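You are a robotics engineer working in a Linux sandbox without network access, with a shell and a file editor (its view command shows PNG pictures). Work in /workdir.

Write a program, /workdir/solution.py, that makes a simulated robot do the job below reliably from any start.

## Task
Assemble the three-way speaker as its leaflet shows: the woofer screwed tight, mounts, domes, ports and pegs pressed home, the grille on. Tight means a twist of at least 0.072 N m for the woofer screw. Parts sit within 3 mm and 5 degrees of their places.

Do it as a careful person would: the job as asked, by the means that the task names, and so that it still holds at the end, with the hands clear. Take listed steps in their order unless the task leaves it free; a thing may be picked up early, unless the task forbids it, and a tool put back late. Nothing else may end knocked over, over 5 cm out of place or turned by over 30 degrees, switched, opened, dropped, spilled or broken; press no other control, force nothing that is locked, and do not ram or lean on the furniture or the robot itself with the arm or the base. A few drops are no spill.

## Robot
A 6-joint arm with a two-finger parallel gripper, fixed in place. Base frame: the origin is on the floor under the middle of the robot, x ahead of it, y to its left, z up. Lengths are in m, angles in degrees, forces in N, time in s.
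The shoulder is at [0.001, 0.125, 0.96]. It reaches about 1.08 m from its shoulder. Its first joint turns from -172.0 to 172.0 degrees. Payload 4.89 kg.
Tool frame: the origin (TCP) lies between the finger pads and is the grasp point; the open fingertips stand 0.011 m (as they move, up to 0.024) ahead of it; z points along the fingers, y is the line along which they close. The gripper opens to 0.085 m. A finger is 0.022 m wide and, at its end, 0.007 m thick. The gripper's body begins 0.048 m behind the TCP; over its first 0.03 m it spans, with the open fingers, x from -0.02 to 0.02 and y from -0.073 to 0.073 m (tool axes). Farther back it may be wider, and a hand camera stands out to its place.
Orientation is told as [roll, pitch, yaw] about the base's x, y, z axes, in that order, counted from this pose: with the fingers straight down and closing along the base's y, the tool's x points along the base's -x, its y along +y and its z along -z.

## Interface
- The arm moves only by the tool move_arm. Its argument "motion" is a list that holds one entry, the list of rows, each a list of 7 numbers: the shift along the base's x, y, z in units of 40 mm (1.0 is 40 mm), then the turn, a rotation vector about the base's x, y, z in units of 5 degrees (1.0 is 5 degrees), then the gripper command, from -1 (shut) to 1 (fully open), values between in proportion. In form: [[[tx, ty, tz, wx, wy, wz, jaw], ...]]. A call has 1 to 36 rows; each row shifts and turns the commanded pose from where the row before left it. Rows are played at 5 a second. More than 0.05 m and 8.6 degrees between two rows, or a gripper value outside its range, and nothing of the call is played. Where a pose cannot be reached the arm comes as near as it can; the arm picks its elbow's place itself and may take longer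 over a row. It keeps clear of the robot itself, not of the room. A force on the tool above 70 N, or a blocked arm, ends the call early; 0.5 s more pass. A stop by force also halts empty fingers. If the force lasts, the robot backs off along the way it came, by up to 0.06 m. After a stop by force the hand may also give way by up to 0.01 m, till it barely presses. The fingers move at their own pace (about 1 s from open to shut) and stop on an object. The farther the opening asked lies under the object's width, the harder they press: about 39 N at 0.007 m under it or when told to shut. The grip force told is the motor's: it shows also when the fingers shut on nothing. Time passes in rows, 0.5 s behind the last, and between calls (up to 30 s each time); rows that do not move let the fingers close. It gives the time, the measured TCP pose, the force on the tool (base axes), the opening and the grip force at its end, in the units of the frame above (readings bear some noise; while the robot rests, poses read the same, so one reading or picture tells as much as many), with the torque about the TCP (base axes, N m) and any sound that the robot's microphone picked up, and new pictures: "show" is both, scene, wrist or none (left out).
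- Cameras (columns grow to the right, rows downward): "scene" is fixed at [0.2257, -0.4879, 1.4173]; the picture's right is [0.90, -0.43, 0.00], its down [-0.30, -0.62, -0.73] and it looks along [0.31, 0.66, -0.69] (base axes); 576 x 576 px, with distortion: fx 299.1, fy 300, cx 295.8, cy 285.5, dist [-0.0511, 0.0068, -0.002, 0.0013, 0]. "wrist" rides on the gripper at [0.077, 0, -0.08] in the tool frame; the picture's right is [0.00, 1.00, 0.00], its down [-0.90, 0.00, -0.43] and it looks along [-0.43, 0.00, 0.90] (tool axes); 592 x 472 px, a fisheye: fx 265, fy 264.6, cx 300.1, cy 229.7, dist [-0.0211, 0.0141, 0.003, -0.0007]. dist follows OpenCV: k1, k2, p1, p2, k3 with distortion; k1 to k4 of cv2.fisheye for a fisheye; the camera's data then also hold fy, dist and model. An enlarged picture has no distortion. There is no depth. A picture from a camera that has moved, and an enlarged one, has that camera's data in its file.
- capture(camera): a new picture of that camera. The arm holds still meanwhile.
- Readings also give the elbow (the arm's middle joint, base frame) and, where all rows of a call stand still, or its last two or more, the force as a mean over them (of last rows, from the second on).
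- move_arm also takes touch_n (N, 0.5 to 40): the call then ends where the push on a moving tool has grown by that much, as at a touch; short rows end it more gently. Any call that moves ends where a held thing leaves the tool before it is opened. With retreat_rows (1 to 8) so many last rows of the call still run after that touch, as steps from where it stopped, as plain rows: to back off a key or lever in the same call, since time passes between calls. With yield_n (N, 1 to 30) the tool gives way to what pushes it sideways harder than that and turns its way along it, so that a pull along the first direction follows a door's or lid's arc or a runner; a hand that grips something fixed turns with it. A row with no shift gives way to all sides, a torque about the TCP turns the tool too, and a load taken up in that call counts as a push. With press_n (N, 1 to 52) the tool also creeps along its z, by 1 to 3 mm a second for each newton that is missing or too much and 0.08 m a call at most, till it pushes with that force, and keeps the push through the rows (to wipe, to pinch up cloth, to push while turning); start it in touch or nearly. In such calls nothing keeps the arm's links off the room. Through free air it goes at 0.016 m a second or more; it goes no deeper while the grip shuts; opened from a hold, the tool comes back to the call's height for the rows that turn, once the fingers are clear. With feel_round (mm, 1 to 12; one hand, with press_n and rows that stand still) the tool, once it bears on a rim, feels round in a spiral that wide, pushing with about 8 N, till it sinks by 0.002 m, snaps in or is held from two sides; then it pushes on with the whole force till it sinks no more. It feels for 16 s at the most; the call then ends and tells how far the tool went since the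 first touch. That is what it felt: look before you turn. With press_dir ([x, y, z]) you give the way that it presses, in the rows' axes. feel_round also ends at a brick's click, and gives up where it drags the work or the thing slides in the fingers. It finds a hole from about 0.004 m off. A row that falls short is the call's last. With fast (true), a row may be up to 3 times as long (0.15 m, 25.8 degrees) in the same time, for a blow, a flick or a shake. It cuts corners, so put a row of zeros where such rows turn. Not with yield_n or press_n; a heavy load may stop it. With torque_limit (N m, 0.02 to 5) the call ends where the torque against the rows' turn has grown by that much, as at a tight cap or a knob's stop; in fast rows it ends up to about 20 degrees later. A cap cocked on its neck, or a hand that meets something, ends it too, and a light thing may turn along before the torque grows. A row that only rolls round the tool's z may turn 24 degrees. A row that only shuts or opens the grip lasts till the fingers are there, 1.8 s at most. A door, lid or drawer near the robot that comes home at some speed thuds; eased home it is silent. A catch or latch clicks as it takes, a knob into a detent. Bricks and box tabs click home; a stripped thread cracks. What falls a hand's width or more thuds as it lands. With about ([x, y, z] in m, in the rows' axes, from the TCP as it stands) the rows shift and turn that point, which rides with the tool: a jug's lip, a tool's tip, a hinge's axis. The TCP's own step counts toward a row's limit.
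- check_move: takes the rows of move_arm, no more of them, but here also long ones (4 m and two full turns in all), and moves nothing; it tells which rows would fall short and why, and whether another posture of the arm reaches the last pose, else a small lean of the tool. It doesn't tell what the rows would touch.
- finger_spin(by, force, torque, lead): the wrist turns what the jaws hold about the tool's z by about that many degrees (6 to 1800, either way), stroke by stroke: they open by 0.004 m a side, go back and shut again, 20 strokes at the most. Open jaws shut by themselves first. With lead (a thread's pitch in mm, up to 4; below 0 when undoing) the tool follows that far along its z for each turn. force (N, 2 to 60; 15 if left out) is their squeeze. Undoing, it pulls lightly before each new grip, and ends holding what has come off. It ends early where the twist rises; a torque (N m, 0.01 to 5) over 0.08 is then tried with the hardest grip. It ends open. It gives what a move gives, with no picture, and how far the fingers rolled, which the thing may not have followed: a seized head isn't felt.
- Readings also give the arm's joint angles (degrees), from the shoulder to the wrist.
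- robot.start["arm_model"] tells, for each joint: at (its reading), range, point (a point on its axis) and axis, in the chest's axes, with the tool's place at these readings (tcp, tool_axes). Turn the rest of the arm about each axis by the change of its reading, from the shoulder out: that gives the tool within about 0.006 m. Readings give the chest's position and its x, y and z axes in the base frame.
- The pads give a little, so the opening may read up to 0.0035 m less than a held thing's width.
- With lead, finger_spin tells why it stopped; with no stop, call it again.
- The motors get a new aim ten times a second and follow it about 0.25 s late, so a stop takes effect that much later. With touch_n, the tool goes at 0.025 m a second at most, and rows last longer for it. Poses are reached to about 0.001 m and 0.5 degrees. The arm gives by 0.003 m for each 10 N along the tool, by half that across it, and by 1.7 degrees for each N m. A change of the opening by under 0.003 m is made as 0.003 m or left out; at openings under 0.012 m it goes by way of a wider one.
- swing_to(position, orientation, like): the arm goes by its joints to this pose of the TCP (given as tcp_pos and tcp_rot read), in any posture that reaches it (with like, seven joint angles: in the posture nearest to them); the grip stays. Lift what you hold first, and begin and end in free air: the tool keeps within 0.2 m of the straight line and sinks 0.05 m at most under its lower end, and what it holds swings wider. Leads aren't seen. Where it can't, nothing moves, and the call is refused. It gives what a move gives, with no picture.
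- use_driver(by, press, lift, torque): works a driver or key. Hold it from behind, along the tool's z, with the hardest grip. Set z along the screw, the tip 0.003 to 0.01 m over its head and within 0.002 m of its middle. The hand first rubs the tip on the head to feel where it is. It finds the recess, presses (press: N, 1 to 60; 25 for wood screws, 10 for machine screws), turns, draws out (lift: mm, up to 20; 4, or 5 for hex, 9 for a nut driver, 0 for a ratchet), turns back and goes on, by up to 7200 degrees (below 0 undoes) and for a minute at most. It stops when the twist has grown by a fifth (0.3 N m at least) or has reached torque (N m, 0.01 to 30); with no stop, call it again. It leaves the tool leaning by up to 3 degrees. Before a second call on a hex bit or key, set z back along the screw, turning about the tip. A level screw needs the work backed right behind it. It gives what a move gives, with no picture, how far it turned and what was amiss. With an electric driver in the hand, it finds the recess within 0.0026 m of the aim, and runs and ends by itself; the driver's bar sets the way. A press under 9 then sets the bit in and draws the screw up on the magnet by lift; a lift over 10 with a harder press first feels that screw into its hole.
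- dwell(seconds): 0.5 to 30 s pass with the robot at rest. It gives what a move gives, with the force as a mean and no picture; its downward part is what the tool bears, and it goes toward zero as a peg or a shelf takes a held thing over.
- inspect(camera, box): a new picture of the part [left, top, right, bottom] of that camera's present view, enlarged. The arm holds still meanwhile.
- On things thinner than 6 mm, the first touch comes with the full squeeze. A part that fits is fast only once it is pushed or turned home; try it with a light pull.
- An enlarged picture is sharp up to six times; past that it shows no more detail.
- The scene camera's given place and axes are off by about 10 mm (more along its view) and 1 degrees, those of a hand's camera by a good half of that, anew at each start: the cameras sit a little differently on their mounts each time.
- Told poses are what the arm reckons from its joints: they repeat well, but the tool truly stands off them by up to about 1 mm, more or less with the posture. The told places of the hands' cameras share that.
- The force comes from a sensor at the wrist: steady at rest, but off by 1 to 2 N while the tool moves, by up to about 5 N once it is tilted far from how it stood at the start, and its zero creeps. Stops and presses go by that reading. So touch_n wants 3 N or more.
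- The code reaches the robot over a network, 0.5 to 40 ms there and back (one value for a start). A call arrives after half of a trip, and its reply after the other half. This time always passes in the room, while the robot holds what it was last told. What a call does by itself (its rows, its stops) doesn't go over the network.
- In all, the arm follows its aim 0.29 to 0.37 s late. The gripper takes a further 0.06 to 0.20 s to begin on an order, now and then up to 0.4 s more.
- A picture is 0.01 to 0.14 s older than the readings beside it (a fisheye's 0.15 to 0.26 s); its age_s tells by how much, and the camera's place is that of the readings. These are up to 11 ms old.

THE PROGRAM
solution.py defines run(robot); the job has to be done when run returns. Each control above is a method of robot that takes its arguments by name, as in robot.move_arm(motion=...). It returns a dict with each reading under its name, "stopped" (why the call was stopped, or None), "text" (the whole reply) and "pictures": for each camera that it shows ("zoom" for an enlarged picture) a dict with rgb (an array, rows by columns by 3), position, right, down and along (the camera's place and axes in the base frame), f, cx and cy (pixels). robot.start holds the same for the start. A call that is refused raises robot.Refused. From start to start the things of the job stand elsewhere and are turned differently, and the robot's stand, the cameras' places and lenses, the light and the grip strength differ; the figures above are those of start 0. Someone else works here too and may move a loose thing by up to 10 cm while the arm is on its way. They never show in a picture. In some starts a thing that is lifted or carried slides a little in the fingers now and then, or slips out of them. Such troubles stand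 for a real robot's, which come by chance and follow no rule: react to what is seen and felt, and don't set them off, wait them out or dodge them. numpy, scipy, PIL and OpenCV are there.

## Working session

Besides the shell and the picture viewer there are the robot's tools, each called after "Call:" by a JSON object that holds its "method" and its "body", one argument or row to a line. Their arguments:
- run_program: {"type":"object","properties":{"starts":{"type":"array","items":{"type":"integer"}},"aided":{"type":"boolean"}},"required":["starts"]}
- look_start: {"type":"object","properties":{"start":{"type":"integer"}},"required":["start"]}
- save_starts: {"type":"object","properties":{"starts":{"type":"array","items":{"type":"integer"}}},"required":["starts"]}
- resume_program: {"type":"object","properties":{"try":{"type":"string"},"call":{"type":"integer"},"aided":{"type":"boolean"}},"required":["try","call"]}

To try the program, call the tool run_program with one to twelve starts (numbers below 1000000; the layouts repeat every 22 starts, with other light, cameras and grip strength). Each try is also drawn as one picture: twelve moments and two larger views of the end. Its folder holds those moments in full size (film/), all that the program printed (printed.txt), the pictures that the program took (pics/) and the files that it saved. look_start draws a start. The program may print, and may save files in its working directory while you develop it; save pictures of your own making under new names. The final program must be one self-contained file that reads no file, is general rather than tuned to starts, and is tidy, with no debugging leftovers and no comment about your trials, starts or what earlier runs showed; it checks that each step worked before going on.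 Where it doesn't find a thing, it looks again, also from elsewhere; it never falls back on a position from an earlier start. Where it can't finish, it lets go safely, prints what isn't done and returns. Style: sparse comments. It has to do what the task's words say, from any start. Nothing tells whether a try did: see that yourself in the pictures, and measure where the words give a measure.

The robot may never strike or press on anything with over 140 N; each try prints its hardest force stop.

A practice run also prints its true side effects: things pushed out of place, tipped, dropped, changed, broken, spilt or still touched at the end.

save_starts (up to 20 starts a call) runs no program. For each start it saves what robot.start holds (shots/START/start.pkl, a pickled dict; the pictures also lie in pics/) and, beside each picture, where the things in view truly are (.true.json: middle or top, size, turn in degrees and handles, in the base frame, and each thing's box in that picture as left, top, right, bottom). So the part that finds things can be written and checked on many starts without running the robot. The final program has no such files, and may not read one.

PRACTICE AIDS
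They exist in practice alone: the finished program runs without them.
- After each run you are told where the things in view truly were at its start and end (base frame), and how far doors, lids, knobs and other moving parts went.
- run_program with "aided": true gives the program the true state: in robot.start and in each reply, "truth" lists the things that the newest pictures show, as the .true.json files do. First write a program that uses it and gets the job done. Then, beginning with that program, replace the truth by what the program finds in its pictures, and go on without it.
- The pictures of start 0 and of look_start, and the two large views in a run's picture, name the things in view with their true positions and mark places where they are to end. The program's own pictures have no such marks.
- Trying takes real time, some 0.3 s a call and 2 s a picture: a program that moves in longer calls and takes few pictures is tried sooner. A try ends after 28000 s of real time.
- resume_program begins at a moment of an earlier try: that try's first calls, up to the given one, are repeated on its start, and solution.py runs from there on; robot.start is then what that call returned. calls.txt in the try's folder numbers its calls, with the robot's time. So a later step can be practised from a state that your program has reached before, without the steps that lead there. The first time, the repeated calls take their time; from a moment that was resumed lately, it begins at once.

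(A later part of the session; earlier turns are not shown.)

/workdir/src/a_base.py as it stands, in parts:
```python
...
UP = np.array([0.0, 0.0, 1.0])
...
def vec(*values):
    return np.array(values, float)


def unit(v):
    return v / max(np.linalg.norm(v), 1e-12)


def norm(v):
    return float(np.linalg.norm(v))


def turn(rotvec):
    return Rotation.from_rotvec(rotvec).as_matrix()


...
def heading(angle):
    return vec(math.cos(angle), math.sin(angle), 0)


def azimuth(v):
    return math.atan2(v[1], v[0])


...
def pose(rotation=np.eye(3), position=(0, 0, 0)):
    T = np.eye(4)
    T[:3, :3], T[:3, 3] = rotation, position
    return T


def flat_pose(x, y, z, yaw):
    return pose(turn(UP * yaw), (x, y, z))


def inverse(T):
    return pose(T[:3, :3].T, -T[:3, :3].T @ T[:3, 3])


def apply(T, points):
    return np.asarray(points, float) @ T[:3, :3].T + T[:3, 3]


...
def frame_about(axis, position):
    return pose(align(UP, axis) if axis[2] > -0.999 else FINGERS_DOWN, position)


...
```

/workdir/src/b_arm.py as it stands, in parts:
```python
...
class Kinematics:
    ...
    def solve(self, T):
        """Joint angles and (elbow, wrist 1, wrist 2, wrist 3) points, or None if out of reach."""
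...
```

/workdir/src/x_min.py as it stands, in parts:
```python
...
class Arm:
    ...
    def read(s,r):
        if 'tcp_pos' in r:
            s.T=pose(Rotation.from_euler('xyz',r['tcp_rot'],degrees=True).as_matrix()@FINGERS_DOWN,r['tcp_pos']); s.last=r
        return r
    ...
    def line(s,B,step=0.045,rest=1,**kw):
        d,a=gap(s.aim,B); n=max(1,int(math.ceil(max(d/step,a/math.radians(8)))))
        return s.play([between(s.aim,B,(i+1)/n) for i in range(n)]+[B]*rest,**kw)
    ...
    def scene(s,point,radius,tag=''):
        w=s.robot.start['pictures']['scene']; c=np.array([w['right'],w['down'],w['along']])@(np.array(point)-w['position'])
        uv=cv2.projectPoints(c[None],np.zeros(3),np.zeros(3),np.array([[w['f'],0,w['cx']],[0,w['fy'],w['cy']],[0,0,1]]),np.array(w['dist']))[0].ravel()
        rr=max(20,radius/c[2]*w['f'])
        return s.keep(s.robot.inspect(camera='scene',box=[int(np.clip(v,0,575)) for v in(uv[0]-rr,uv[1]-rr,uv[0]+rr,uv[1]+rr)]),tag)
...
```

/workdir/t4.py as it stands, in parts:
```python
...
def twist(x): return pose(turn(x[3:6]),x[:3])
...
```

View /workdir/v/a.png

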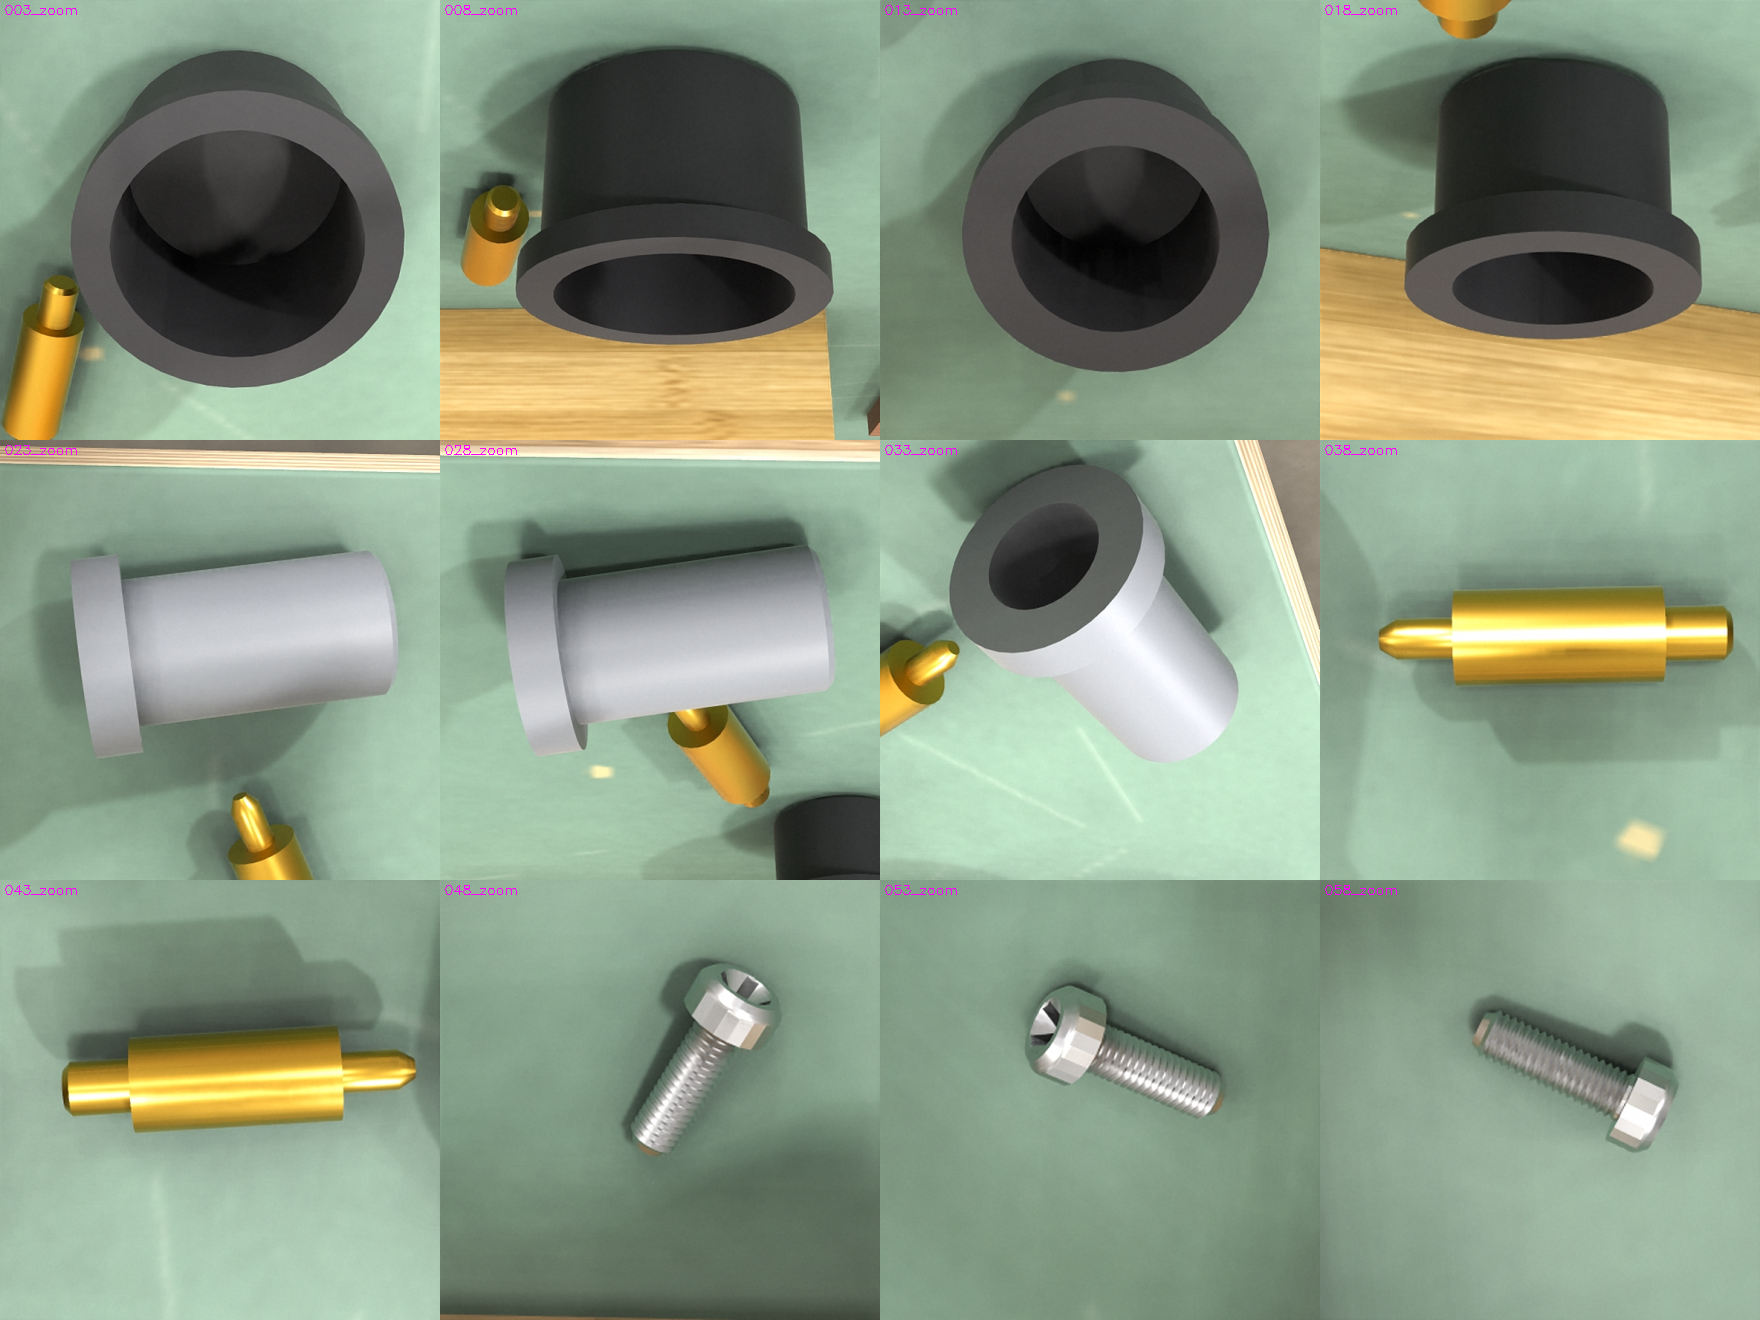

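View /workdir/v/b.png

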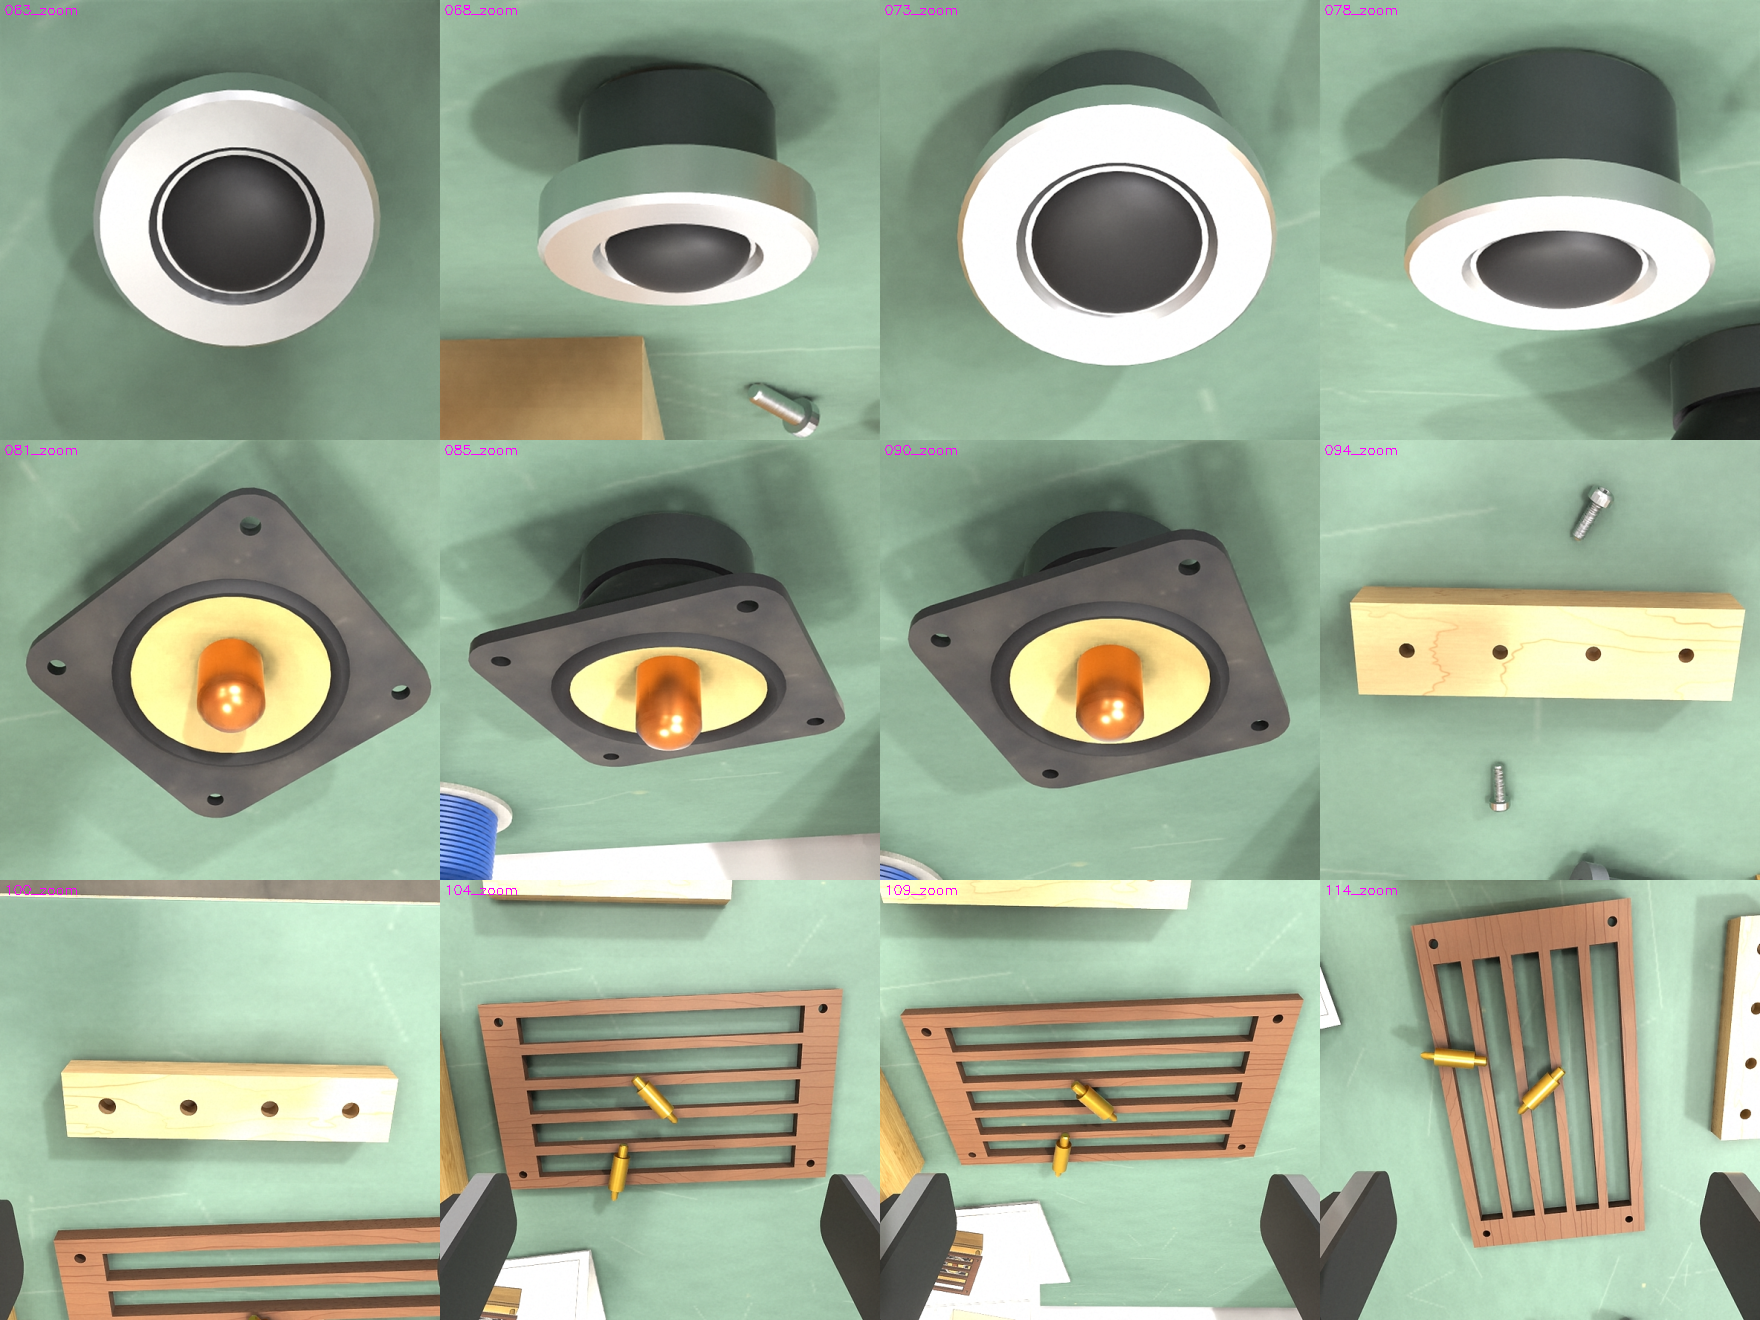

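View /workdir/v/c.png

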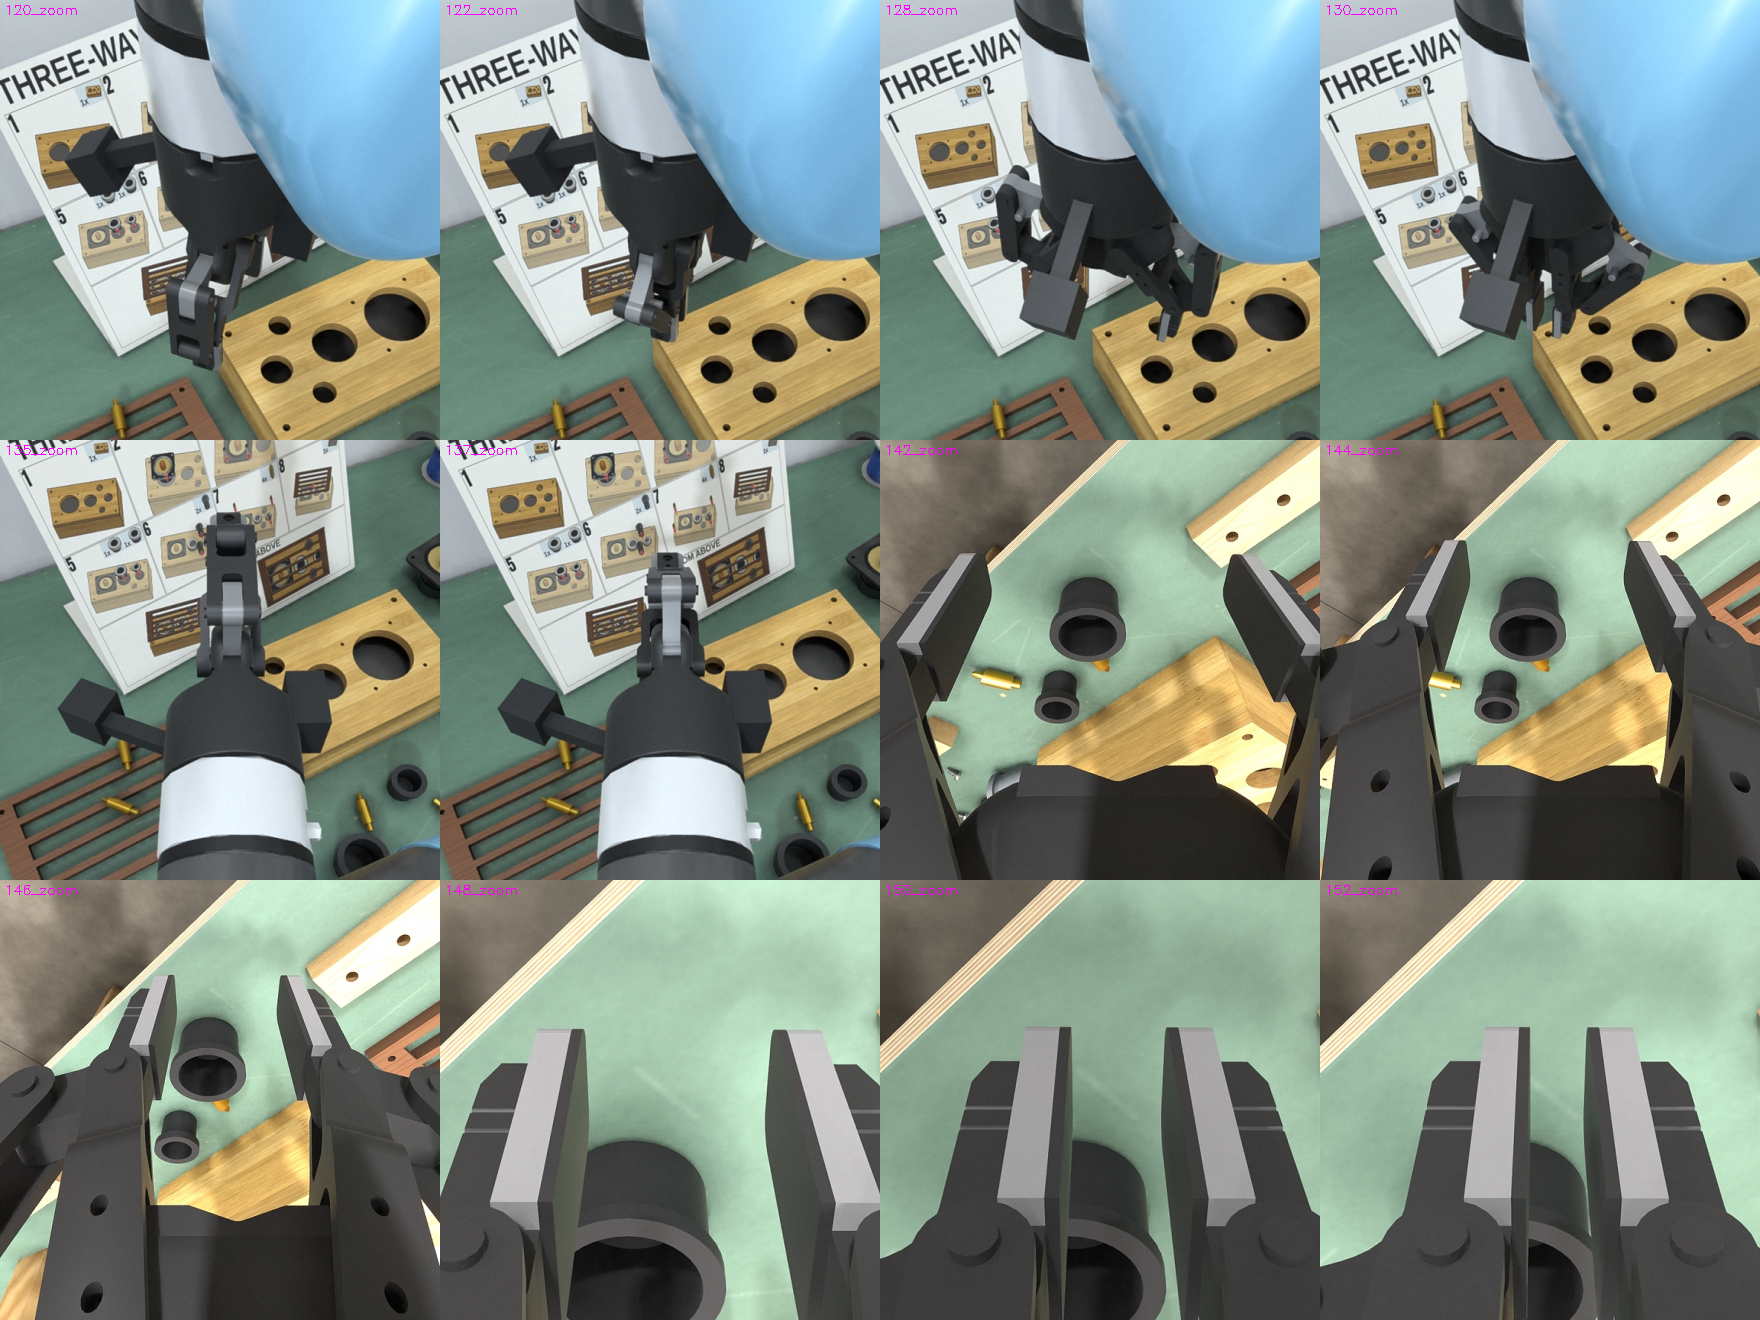

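```bash
cd /workdir && cat > src/c_vision.py <<'E'


# ---------------------------------------------------------------- pictures and outline fitting

def told_camera(picture):
    axes = np.column_stack([picture["right"], picture["down"], picture["along"]])
    return pose(Rotation.from_matrix(axes).as_matrix(), picture["position"])


def lookup(image, uv, border=0.0):
    """Bilinear samples of an image at pixel positions of any shape."""
    flat = np.nan_to_num(uv.reshape(-1, 2), nan=-9).clip(-9, 9999).astype(np.float32)
    count = len(flat)
    flat = np.pad(flat, ((0, -count % 256 if count else 256), (0, 0))).reshape(-1, 256, 2)
    values = cv2.remap(image, flat, None, cv2.INTER_LINEAR, borderValue=(border,) * 4)
    return values.reshape(-1, *image.shape[2:])[:count].reshape(uv.shape[:-1] + image.shape[2:])


class View:
    """A picture, the pose of its camera, and the part of it that is hidden."""

    def __init__(self, picture, correction=np.eye(4)):
        self.rgb = np.asarray(picture["rgb"])
        self.told = told_camera(picture)
        self.camera = self.told @ correction
        self.focal = vec(picture["f"], picture.get("fy", picture["f"]))
        self.centre = vec(picture["cx"], picture["cy"])
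        self.model, self.dist = picture.get("model"), picture.get("dist")
        self.clear = np.zeros(self.rgb.shape[:2], np.uint8)
        self.clear[3:-3, 3:-3] = 1
        self.slopes = {}

    @property
    def eye(self):
        return self.camera[:3, 3]

    def project(self, points, camera=None):
        local = apply(inverse(self.camera if camera is None else camera), points)
        depth = np.maximum(local[..., 2:], 1e-4)
        xy = local[..., :2] / depth
        if self.model == "fisheye":
            radius = np.maximum(np.linalg.norm(xy, axis=-1, keepdims=True), 1e-9)
            theta = np.arctan(radius)
            xy = xy / radius * theta * np.polyval([*self.dist[::-1], 1], theta ** 2)
        elif self.model == "radial":
            k1, k2, p1, p2, k3 = self.dist
            x, y = xy[..., 0], xy[..., 1]
            r2 = np.minimum(x * x + y * y, 4)
            gain = np.polyval([k3, k2, k1, 1], r2)
            xy = np.stack([x * gain + 2 * p1 * x * y + p2 * (r2 + 2 * x * x),
                           y * gain + p1 * (r2 + 2 * y * y) + 2 * p2 * x * y], -1)
        return np.clip(xy * self.focal + self.centre, -5000, 5000)

    def sees(self, points):
        return lookup(self.clear, self.project(points)) > 0

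    def pixel_size(self, point):
        local = apply(inverse(self.camera), point)
        return (norm(local) if self.model == "fisheye" else max(local[2], 1e-3)) / self.focal[0]

    def outline(self, points):
        return cv2.convexHull(np.round(self.project(points)).astype(np.int32))

    def slope(self, blur):
        """Derivatives along the columns and rows of brightness and two colour differences."""
        if blur not in self.slopes:
            rgb = cv2.GaussianBlur(self.rgb.astype(np.float32), (0, 0), blur)
            light = rgb.mean(2)
            scale = 260 / (light + 40)
            tones = np.dstack([130 * np.log(light + 40), (rgb[..., 0] - rgb[..., 1]) * scale,
                               (rgb[..., 2] - rgb[..., 1]) * scale * 0.6])
            self.slopes[blur] = [cv2.Scharr(tones, -1, *order, scale=blur / 32) for order in ((1, 0), (0, 1))]
        return self.slopes[blur]


class Edges:
    """The picture's edges along the normals of a model's outline."""

    def __init__(self, view, shape, T, reach, occluders=()):
        points, tangents = shape.outline(apply(inverse(T), view.eye))
        points, tangents = apply(T, points), tangents @ T[:3, :3].T
        keep = view.sees(points)
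        for other, place in occluders:
            keep[keep] = other.unhidden(apply(inverse(place), points[keep]), apply(inverse(place), view.eye))
        self.view, self.points = view, points[keep]
        self.uv = view.project(self.points)
        along = view.project(self.points + 1e-4 * tangents[keep]) - self.uv
        along /= np.linalg.norm(along, axis=1, keepdims=True) + 1e-12
        self.normals = along[:, ::-1] * vec(1, -1)
        self.step = 0.5 if reach < 12 else 1.0
        half = int(reach / self.step) + 2
        self.offsets = np.arange(-half, half + 1) * self.step
        spots = self.uv[:, None] + self.offsets[:, None] * self.normals[:, None]
        dx, dy = (lookup(d, spots) for d in view.slope(0.8 if reach < 12 else 1.2))
        nx, ny = self.normals[:, 0, None, None], self.normals[:, 1, None, None]
        self.strength = np.linalg.norm(dx * nx + dy * ny, axis=2)
        crosswise = np.linalg.norm(dy * nx - dx * ny, axis=2)
        peak = self.strength >= ndimage.maximum_filter1d(self.strength, 5, axis=1)
        peak[:, [0, -1]] = False
        clean = np.maximum(self.strength - crosswise - 1, 0) * peak * lookup(view.clear, spots)
        self.weight = clean / (clean + 4)

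    def rates(self, twists, pivot):
        """Pixels along the normals for a unit of each twist."""
        moves = twists[:, None, :3] + np.cross(twists[:, None, 3:], self.points - pivot)
        return ((self.view.project(self.points + 1e-3 * moves) - self.uv) * self.normals).sum(2).T * 1e3

    def agreement(self, shifts, width):
        table = ndimage.gaussian_filter1d(self.weight, width / self.step, axis=1, mode="constant")
        table = np.minimum(table * 2.5 * width / self.step, ndimage.maximum_filter1d(
            self.weight, int(4 * width / self.step) | 1, axis=1))
        table[:, [0, -1]] = 0
        index = np.clip((shifts - self.offsets[0]) / self.step + 0.5, 0, len(self.offsets) - 1).astype(int)
        return np.take_along_axis(table, index, 1).sum(0)

    def nearest(self, width):
        """For each outline point, the offset of the likeliest edge and its weight."""
        score = self.weight * np.exp(-0.5 * (self.offsets / width) ** 2)
        best, rows = score[:, 1:-1].argmax(1) + 1, np.arange(len(score))
        a, b, c = (self.strength[rows, best + k] for k in (-1, 0, 1))
        fraction = np.clip(0.5 * (a - c) / np.minimum(a - 2 * b + c, -1e-6), -0.5, 0.5)
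        return self.offsets[best] + fraction * self.step, self.weight[rows, best]


def freedoms(slides=(), turns=()):
    """Twists, each scaled to its expected size: slides in metres, turns in radians."""
    return np.array([np.r_[s, 0, 0, 0] for s in slides] + [np.r_[0, 0, 0, t] for t in turns], float)


def on_plane(slide, spin=0.0, rise=0.0):
    slides = [vec(slide, 0, 0), vec(0, slide, 0)] + [UP * rise] * (rise > 0)
    return freedoms(slides, [UP * spin] * (spin > 0))


def twisted(T, twist, pivot):
    R = turn(twist[3:])
    return pose(R @ T[:3, :3], R @ (T[:3, 3] - pivot) + pivot + twist[:3])


def fit(shape, T, views, twists, occluders=(), pivot=None):
    """The pose near T at which the shape's outline lies on the pictures' edges, and the share that does."""
    pivot = apply(T, shape.middle) if pivot is None else pivot
    extent = norm(np.linalg.norm(twists[:, :3], axis=1) + shape.radius * np.linalg.norm(twists[:, 3:], axis=1))
    pixel = min(view.pixel_size(pivot) for view in views)
    random = np.random.default_rng(0)
    state = np.zeros(len(twists))

    def survey(reach):
        now = twisted(T, state @ twists, pivot)
        found = [Edges(view, shape, now, reach, occluders) for view in views]
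        found = [edges for edges in found if len(edges.points)]
        return found, [edges.rates(twists, pivot + state @ twists[:, :3]) for edges in found]

    spread = 1.0
    while spread * extent / pixel > 1.2:
        reach = min(2.5 * spread * extent / pixel + 2, 150)
        found, rates = survey(reach)
        if not found:
            return T, 0.0
        guesses, scatter = np.zeros((1, len(twists))), spread
        for _ in range(3):
            guesses = np.repeat(guesses, 1200 // len(guesses), 0)
            guesses = guesses + scatter * random.normal(size=guesses.shape)
            width = max(0.16 * scatter * extent / pixel, 0.8)
            score = sum(edges.agreement(rate @ guesses.T, width) for edges, rate in zip(found, rates))
            score = score - 0.004 * score.max() * ((state + guesses) ** 2).sum(1)
            guesses, scatter = guesses[np.argsort(-score)[:20]], scatter * 0.4
        state += guesses[0]
        spread *= 0.2
    for width in (2.0, 1.5, 1.2, 1.0):
        found, rates = survey(4)
        if not found:
            return T, 0.0
        offsets, weights = (np.concatenate(x) for x in zip(*(edges.nearest(width) for edges in found)))
        rate, change = np.vstack(rates), np.zeros(len(twists))
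        for _ in range(4):
            trust = weights / (1 + ((offsets - rate @ change) / (0.6 * width)) ** 2)
            change = np.linalg.solve(rate.T @ (rate * trust[:, None]) + 4 * np.eye(len(twists)),
                                     rate.T @ (trust * offsets) - 4 * state)
        state += change
    hits = (weights > 0.2) & (np.abs(offsets - rate @ change) < max(1.2, 0.00025 / pixel))
    return twisted(T, state @ twists, pivot), hits.sum() / max(len(hits), 40)


# ---------------------------------------------------------------- shapes (drawn in mm, used in m)

def circle(x, y, z, radius, count=None, span=(0, 2 * math.pi)):
    count = count or int(np.clip(radius * 2.2, 14, 56))
    angles = span[0] + (np.arange(count) + 0.5) / count * (span[1] - span[0])
    cos, sin, zero = np.cos(angles), np.sin(angles), np.zeros(count)
    points = np.stack([x + radius * cos, y + radius * sin, zero + z], 1)
    return points / 1000, np.stack([-sin, cos, zero], 1)


def stroke(a, b, count):
    a, b = np.array(a, float), np.array(b, float)
    shares = (np.arange(count)[:, None] + 0.5) / count
    return (a + shares * (b - a)) / 1000, np.tile(unit(b - a), (count, 1))


def rectangle(x, y, z, half_x, half_y, pitch=10):
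    corners = [(x + sx * half_x, y + sy * half_y, z) for sx, sy in ((1, 1), (-1, 1), (-1, -1), (1, -1))]
    return [stroke(a, b, max(2, int(math.dist(a, b) / pitch))) for a, b in zip(corners, corners[1:] + corners[:1])]


def joined(curves):
    return tuple(np.vstack(part) for part in zip(*curves))


def box_distance(points, centre, half):
    outside = np.abs(points - np.array(centre) / 1000) - np.array(half) / 1000
    return np.linalg.norm(np.maximum(outside, 0), axis=-1) + np.minimum(outside.max(-1), 0)


class Shape:
    middle, radius = np.zeros(3), 0.0

    def distance(self, points):
        raise NotImplementedError

    def unhidden(self, points, eye):
        rays = eye - points
        rays /= np.linalg.norm(rays, axis=1, keepdims=True)
        nearest = ((self.middle - points) * rays).sum(1)
        first = np.maximum(nearest - self.radius, 0)
        steps = first[:, None] + np.maximum(nearest + self.radius - first, 0)[:, None] * np.linspace(0, 1, 40) ** 1.5
        return self.distance(points[:, None] + steps[..., None] * rays[:, None]).min(1) > -0.00012


class Lathe(Shape):
    """A turned part, z up as it is fitted. The profile runs (radius, height) up the outside, down the inside."""
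    CELL, RIM = 0.05, 4

    def __init__(self, *profile):
        self.profile = np.array(profile, float)
        width, height = self.profile.max(0)
        self.width, self.height = 2 * width / 1000, height / 1000
        self.middle, self.radius = vec(0, 0, self.height / 2), math.hypot(width, height / 2) / 1000
        self.span = vec(width + self.RIM, height + self.RIM)
        solid = np.zeros((int((height + 2 * self.RIM) / self.CELL), int((width + self.RIM) / self.CELL)), np.uint8)
        cv2.fillPoly(solid, [np.round((self.profile + (0, self.RIM)) / self.CELL).astype(np.int32)], 1)
        outer, inner = (cv2.distanceTransform(mask, cv2.DIST_L2, 5) for mask in (1 - solid, solid))
        self.field = (outer - np.maximum(inner - 1, 0)) * np.float32(self.CELL / 1000)

    def distance(self, points):
        spot = np.stack([np.hypot(points[..., 0], points[..., 1]), points[..., 2]], -1) * 1000
        held = np.clip(spot, (0, 0.2 - self.RIM), self.span - 0.2)
        return lookup(self.field, (held + (0, self.RIM)) / self.CELL) + np.linalg.norm(spot - held, axis=-1) / 1000

    def outline(self, eye):
        curves, pitch = [], self.radius * 1000 / 22
        out, bearing = math.hypot(eye[0], eye[1]) * 1000 + 1e-6, azimuth(eye)
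        for before, here, after in zip(np.roll(self.profile, 1, 0), self.profile, np.roll(self.profile, -1, 0)):
            if here[0] == 0:
                continue
            entry, leave = unit(here - before), unit(after - here)
            if entry[0] * leave[1] - entry[1] * leave[0] > 0.6:
                curves.append(circle(0, 0, here[1], here[0], int(np.clip(5 * here[0] / pitch, 14, 72))))
            if leave[1] > 0.1:
                cosine = (here[0] + leave[0] / leave[1] * (eye[2] * 1000 - here[1])) / out
                for side in (1, -1) if abs(cosine) < 1 else ():
                    way = heading(bearing + side * math.acos(cosine))
                    count = int(math.dist(here, after) / pitch) + 1
                    curves.append(stroke(way * here[0] + UP * here[1], way * after[0] + UP * after[1], count))
        points, tangents = joined(curves)
        keep = self.unhidden(points, eye)
        return points[keep], tangents[keep]


class Board(Shape):
    """A box with its origin in the middle of its top face, and the outlines drawn on that face."""

    def __init__(self, size, curves):
        self.size = np.array(size) / 1000
        self.middle, self.radius = vec(0, 0, -self.size[2] / 2), norm(self.size) / 2
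        self.curves = joined(curves + rectangle(0, 0, 0, size[0] / 2, size[1] / 2, size[0] / 28))

    def distance(self, points):
        return box_distance(points, self.middle * 1000, self.size * 500)

    def outline(self, eye):
        return self.curves
E
cat > dev.py <<'E'
import sys;sys.path.insert(0,'/workdir/src')
from x_min import *
exec(open('/workdir/src/c_vision.py').read())
def draw(view,items,scale=1):
    im=cv2.resize(view.rgb[...,::-1].copy(),None,fx=scale,fy=scale,interpolation=cv2.INTER_CUBIC)
    for sh,T in items:
        P,_=sh.outline(apply(inverse(T),view.eye))
        for u in (view.project(apply(T,P))+.5)*scale-.5: cv2.circle(im,(int(u[0]*8),int(u[1]*8)),8,(255,0,255),-1,cv2.LINE_AA,3)
    return im
def tile(ims,cols,size=None,out='/workdir/v/a.png'):
    if size: ims=[cv2.resize(i,None,fx=size/max(i.shape[:2]),fy=size/max(i.shape[:2]),interpolation=cv2.INTER_AREA) for i in ims]
    H=max(i.shape[0] for i in ims);W=max(i.shape[1] for i in ims)
    ims=[cv2.copyMakeBorder(i,0,H-i.shape[0],0,W-i.shape[1],0) for i in ims]
    while len(ims)%cols: ims.append(np.zeros_like(ims[0]))
    cv2.imwrite(out,np.vstack([np.hstack(ims[i:i+cols]) for i in range(0,len(ims),cols)]))
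E
cat > t5.py <<'E'
from dev import *
recs=pickle.load(open('runs/006_start1/recs.pkl','rb')); E=pickle.load(open('E1.pkl','rb'))
V=lambda t:[View(p,E) for p in recs if p['tag']==t]
def lying(c,yaw,tilt,sh):
    ax=heading(math.radians(yaw))*math.sin(math.radians(tilt))+UP*math.cos(math.radians(tilt)); return frame_about(ax,vec(*c)-ax*sh.height/2)
def cup(g): return Lathe((0,0),(g[0]-1,0),(g[0],1),(g[0],g[1]),(g[2],g[1]),(g[2],g[3]),(g[4],g[3]),(g[4],3),(0,3))
def dome(g): return Lathe((0,0),(g[0]-1,0),(g[0],1),(g[0],g[1]),(g[2],g[1]),(g[2],g[3]-1),(g[2]-1,g[3]),(g[4],g[3]),(g[4]-1,g[3]-3),(0,g[3]-3))
def port(g): return Lathe((g[4],0),(g[0]-1,0),(g[0],1),(g[0],g[1]),(g[2],g[1]),(g[2],g[3]),(g[4],g[3]))
def peg(g): return Lathe((0,0),(g[0]-.8,0),(g[0],.8),(g[0],g[1]),(g[2],g[1]),(g[2],g[3]),(g[4],g[3]),(g[4],g[5]-3),(1.2,g[5]),(0,g[5]))
def screw(g): return Lathe((0,0),(g[0]-.6,0),(g[0],.6),(g[0],g[1]),(g[2],g[1]),(g[2],g[3]-1.2),(g[2]-1.2,g[3]),(0,g[3]))
L=[('mm',cup,[26,34,30,40,23],(.548,.387,.74),0,0),('tm',cup,[18,24,22,30,15],(.663,.355,.735),0,0),('dt',dome,[15,20,20,28,12],(.875,.086,.734),0,0),('dm',dome,[23,30,28,38,17],(.946,.244,.739),0,0),
('port',port,[13,45,17.5,53,9],(.619,.242,.736),-52,84),('peg',peg,[4,10,7,40,3,51],(.651,.291,.727),-22,90),('screw',screw,[2.5,16,4.6,20],(.745,.143,.723),-112,81)]
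ims=[]
for tag,mk,g,c,yaw,tilt in L:
    g=np.array(g,float); sh=mk(g); vs=V(tag); t=time.time()
    if tilt:
        best=max((fit(sh,lying(c,y,tilt,sh),vs,on_plane(.001,.15)) for y in range(0,360,20)),key=lambda r:r[1]); T=best[0]
        tw=freedoms(np.eye(3)*.001,[T[:3,0]*.02,T[:3,1]*.02])
    else:
        T=lying(c,0,0,sh); tw=on_plane(.001,0,.0003)
    T,q=fit(sh,T,vs,tw)
    def score(g,T):
        sh=mk(g); T,q=fit(sh,T,vs,tw*.1); s=0;n=0
        for v in vs:
            e=Edges(v,sh,T,6); o,w=e.nearest(2); s+=(w*np.exp(-.5*(o/1.5)**2)).sum(); n+=len(o)
        return s/n,T,q
    s,T,q=score(g,T)
    for st in(1,.5,.25,.1,.1):
        for i in range(len(g)):
            for d in(st,-st):
                h=g.copy();h[i]+=d; r=score(h,T)
                if r[0]>s: s,T,q=r; g=h
    print(tag,g,T[:3,3],T[:3,2],round(q,2),round(s,2),time.time()-t)
    ims+=[draw(v,[(mk(g),T)]) for v in vs[-2:]]
tile(ims,5,380)
E
python3 t5.py
```

```text
mm [26.   33.85 30.1  39.9  23.  ] [0.5472 0.3873 0.7196] [0. 0. 1.] 0.94 0.64 1.8199841976165771
tm [17.9  23.85 22.   30.   15.  ] [0.663  0.3547 0.72  ] [0. 0. 1.] 0.93 0.63 2.386063575744629
dt [13.45 19.8  19.75 27.05 12.  ] [0.8735 0.0855 0.7198] [0. 0. 1.] 0.51 0.33 2.6855976581573486
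dm [22.75 31.95 28.   37.8  17.45] [0.9458 0.2448 0.7198] [0. 0. 1.] 0.31 0.18 1.9341185092926025
port [13.1 45.  17.5 53.1  9.9] [0.5978 0.2578 0.7327] [ 0.7814 -0.6154  0.103 ] 0.92 0.55 4.950021266937256
peg [ 3.85  9.85  6.85 40.    2.9  51.15] [0.6598 0.3144 0.727 ] [-0.3687 -0.9296  0.0003] 0.91 0.62 2.7189650535583496
screw [ 2.4 16.   4.5 19.9] [0.7534 0.1461 0.7219] [-0.941  -0.2988  0.159 ] 0.63 0.28 3.186779737472534
```

View /workdir/v/a.png

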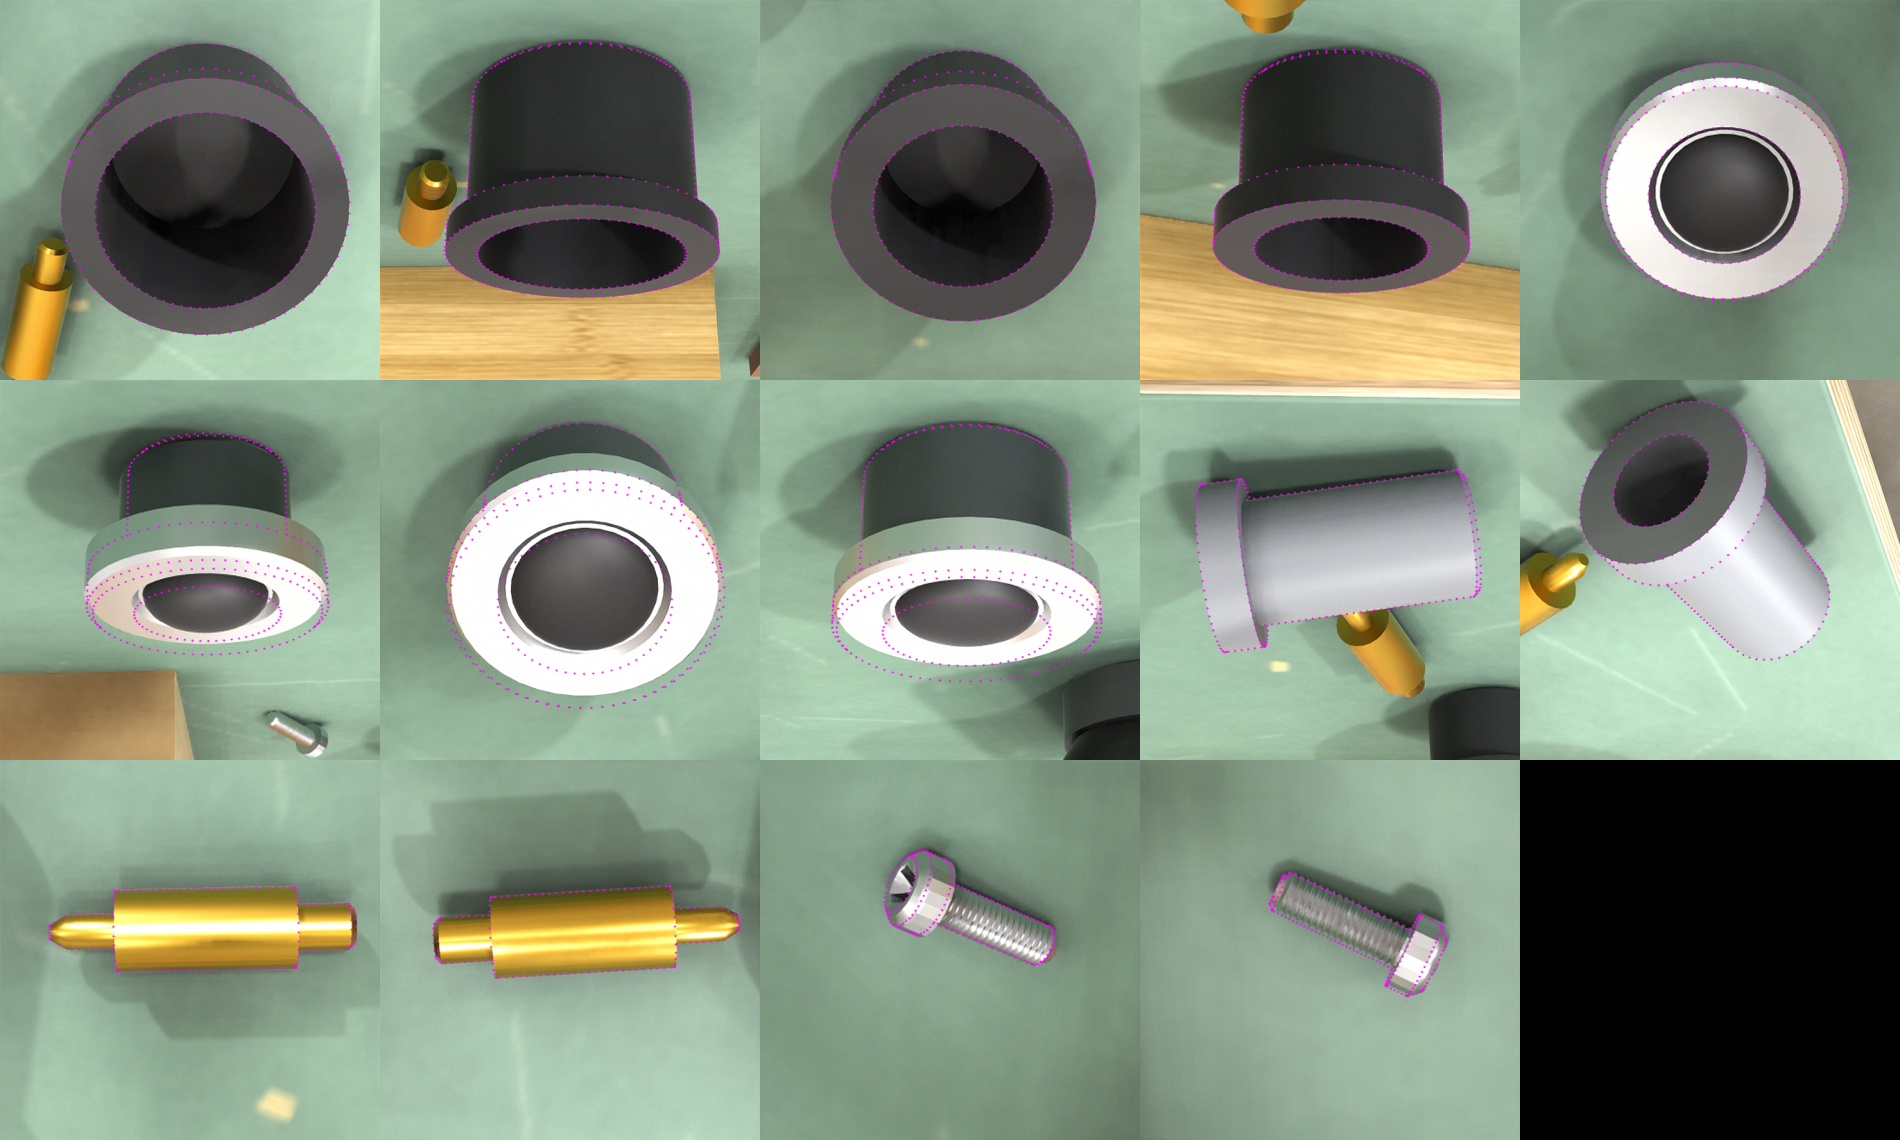

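```bash
cd /workdir && cat > t6.py <<'E'
from dev import *
recs=pickle.load(open('runs/006_start1/recs.pkl','rb')); E=pickle.load(open('E1.pkl','rb'))
V=lambda t:[View(p,E) for p in recs if p['tag']==t]
def dome(g): return Lathe((0,0),(g[0]-1,0),(g[0],1),(g[0],g[1]),(g[2],g[1]),(g[2],g[3]-1),(g[2]-1,g[3]),(g[4],g[3]),(g[4]-1,g[3]-1.5),(0,g[3]-1.5))
class Curves(Shape):
    radius=.07
    def __init__(s,c): s.c=joined(c)
    def outline(s,e): return s.c
def woofer(g):
    h,z,rc,s,rh,ry,zy=g
    c=[circle(sx*s,sy*s,z,rh) for sx in(1,-1) for sy in(1,-1)]+[circle(0,0,z+zy,ry)]
    for k in range(4):
        R=turn(UP*k*math.pi/2)
        for P,t in(stroke((h,rc-h,z),(h,h-rc,z),14),circle(h-rc,h-rc,z,rc,5,(0,math.pi/2))): c.append((P@R.T,t@R.T))
    return Curves(c)
def grille(g):
    return Board((280,160,10),[circle(sx*126,sy*66,0,g[0]) for sx in(1,-1) for sy in(1,-1)]+[c for k in range(-2,3) for c in rectangle(0,k*g[1],0,g[2],g[3])])
def block(L): return lambda g:Board((L,36,20),[circle(k*g[0],0,0,g[1]) for k in(-1.5,-.5,.5,1.5)])
L=[('dt',dome,[15,18,20,26,12],(.875,.086,.72),0),('dm',dome,[23,26,28,34,17],(.946,.244,.72),0),
('woofer',woofer,[46.5,38,10,37,3,28,0],(1.019,.371,.72),147),('grille',grille,[4,30,112,10],(.511,.683,.73),-41),('sblock',block(140),[35,2.8],(.788,.166,.74),-45),('pblock',block(170),[42,4.3],(.424,.537,.74),-45)]
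ims=[]
for tag,mk,g,c,yaw in L:
    g=np.array(g,float); sh=mk(g); vs=V(tag); t=time.time()
    T=flat_pose(*c,math.radians(yaw)); tw=on_plane(.001,.01*(yaw!=0),.0001)
    def score(g,T,w_):
        sh=mk(g); T,q=fit(sh,T,vs,tw*.2); s=0;n=0
        for v in vs:
            e=Edges(v,sh,T,11); o,w=e.nearest(w_); s+=(w*np.exp(-.5*(o/w_)**2)).sum(); n+=len(o)
        return s/n,T,q
    for st in(2,2,1,1,.5,.25,.1,.1):
        w_=1+st*2
        s,T,q=score(g,T,w_)
        for i in range(len(g)):
            for d in(st,-st):
                h=g.copy();h[i]+=d; r=score(h,T,w_)
                if r[0]>s: s,T,q=r; g=h
    print(tag,g,T[:3,3],T[:3,2],round(q,2),round(s,2),time.time()-t)
    ims+=[draw(v,[(mk(g),T)]) for v in vs[:2]]
    if tag=='woofer':
        for v in vs[1:2]:
            # vertical section through the axis, facing the camera
            side=unit(np.cross(UP,v.eye-T[:3,3])); r,h=np.meshgrid(np.arange(-60,60,.2),np.arange(75,-10,-.2))
            im=lookup(v.rgb,v.project(T[:3,3]+r[...,None]*side/1000+h[...,None]*UP/1000))[...,::-1].copy()
            for z in range(0,71,10): cv2.line(im,(0,(75-z)*5),(600,(75-z)*5),(255,0,255),1)
            for z in range(-50,51,10): cv2.line(im,((60+z)*5,0),((60+z)*5,430),(255,0,255),1)
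            ims.append(im)
tile(ims,4,480)
E
python3 t6.py
```

```text
dt [14.4  15.9  20.1  24.   12.15] [0.8748 0.086  0.7201] [0. 0. 1.] 0.88 0.54 4.139444589614868
dm [22.6  25.65 28.1  33.8  15.45] [0.9456 0.2447 0.7199] [0. 0. 1.] 0.79 0.49 4.512612342834473
woofer [45.95 42.65 10.55 38.85  6.15 30.25  5.55] [1.0187 0.3714 0.72  ] [0. 0. 1.] 0.39 0.31 3.0271496772766113
grille [  3.25  29.35 111.85  10.25] [0.5106 0.6831 0.73  ] [0. 0. 1.] 0.96 0.79 1.565537929534912
sblock [34.1  2.8] [0.788  0.1663 0.74  ] [0. 0. 1.] 0.99 0.78 0.15700268745422363
pblock [42.1  4.4] [0.4238 0.5374 0.74  ] [0. 0. 1.] 1.0 0.77 0.1629035472869873
```

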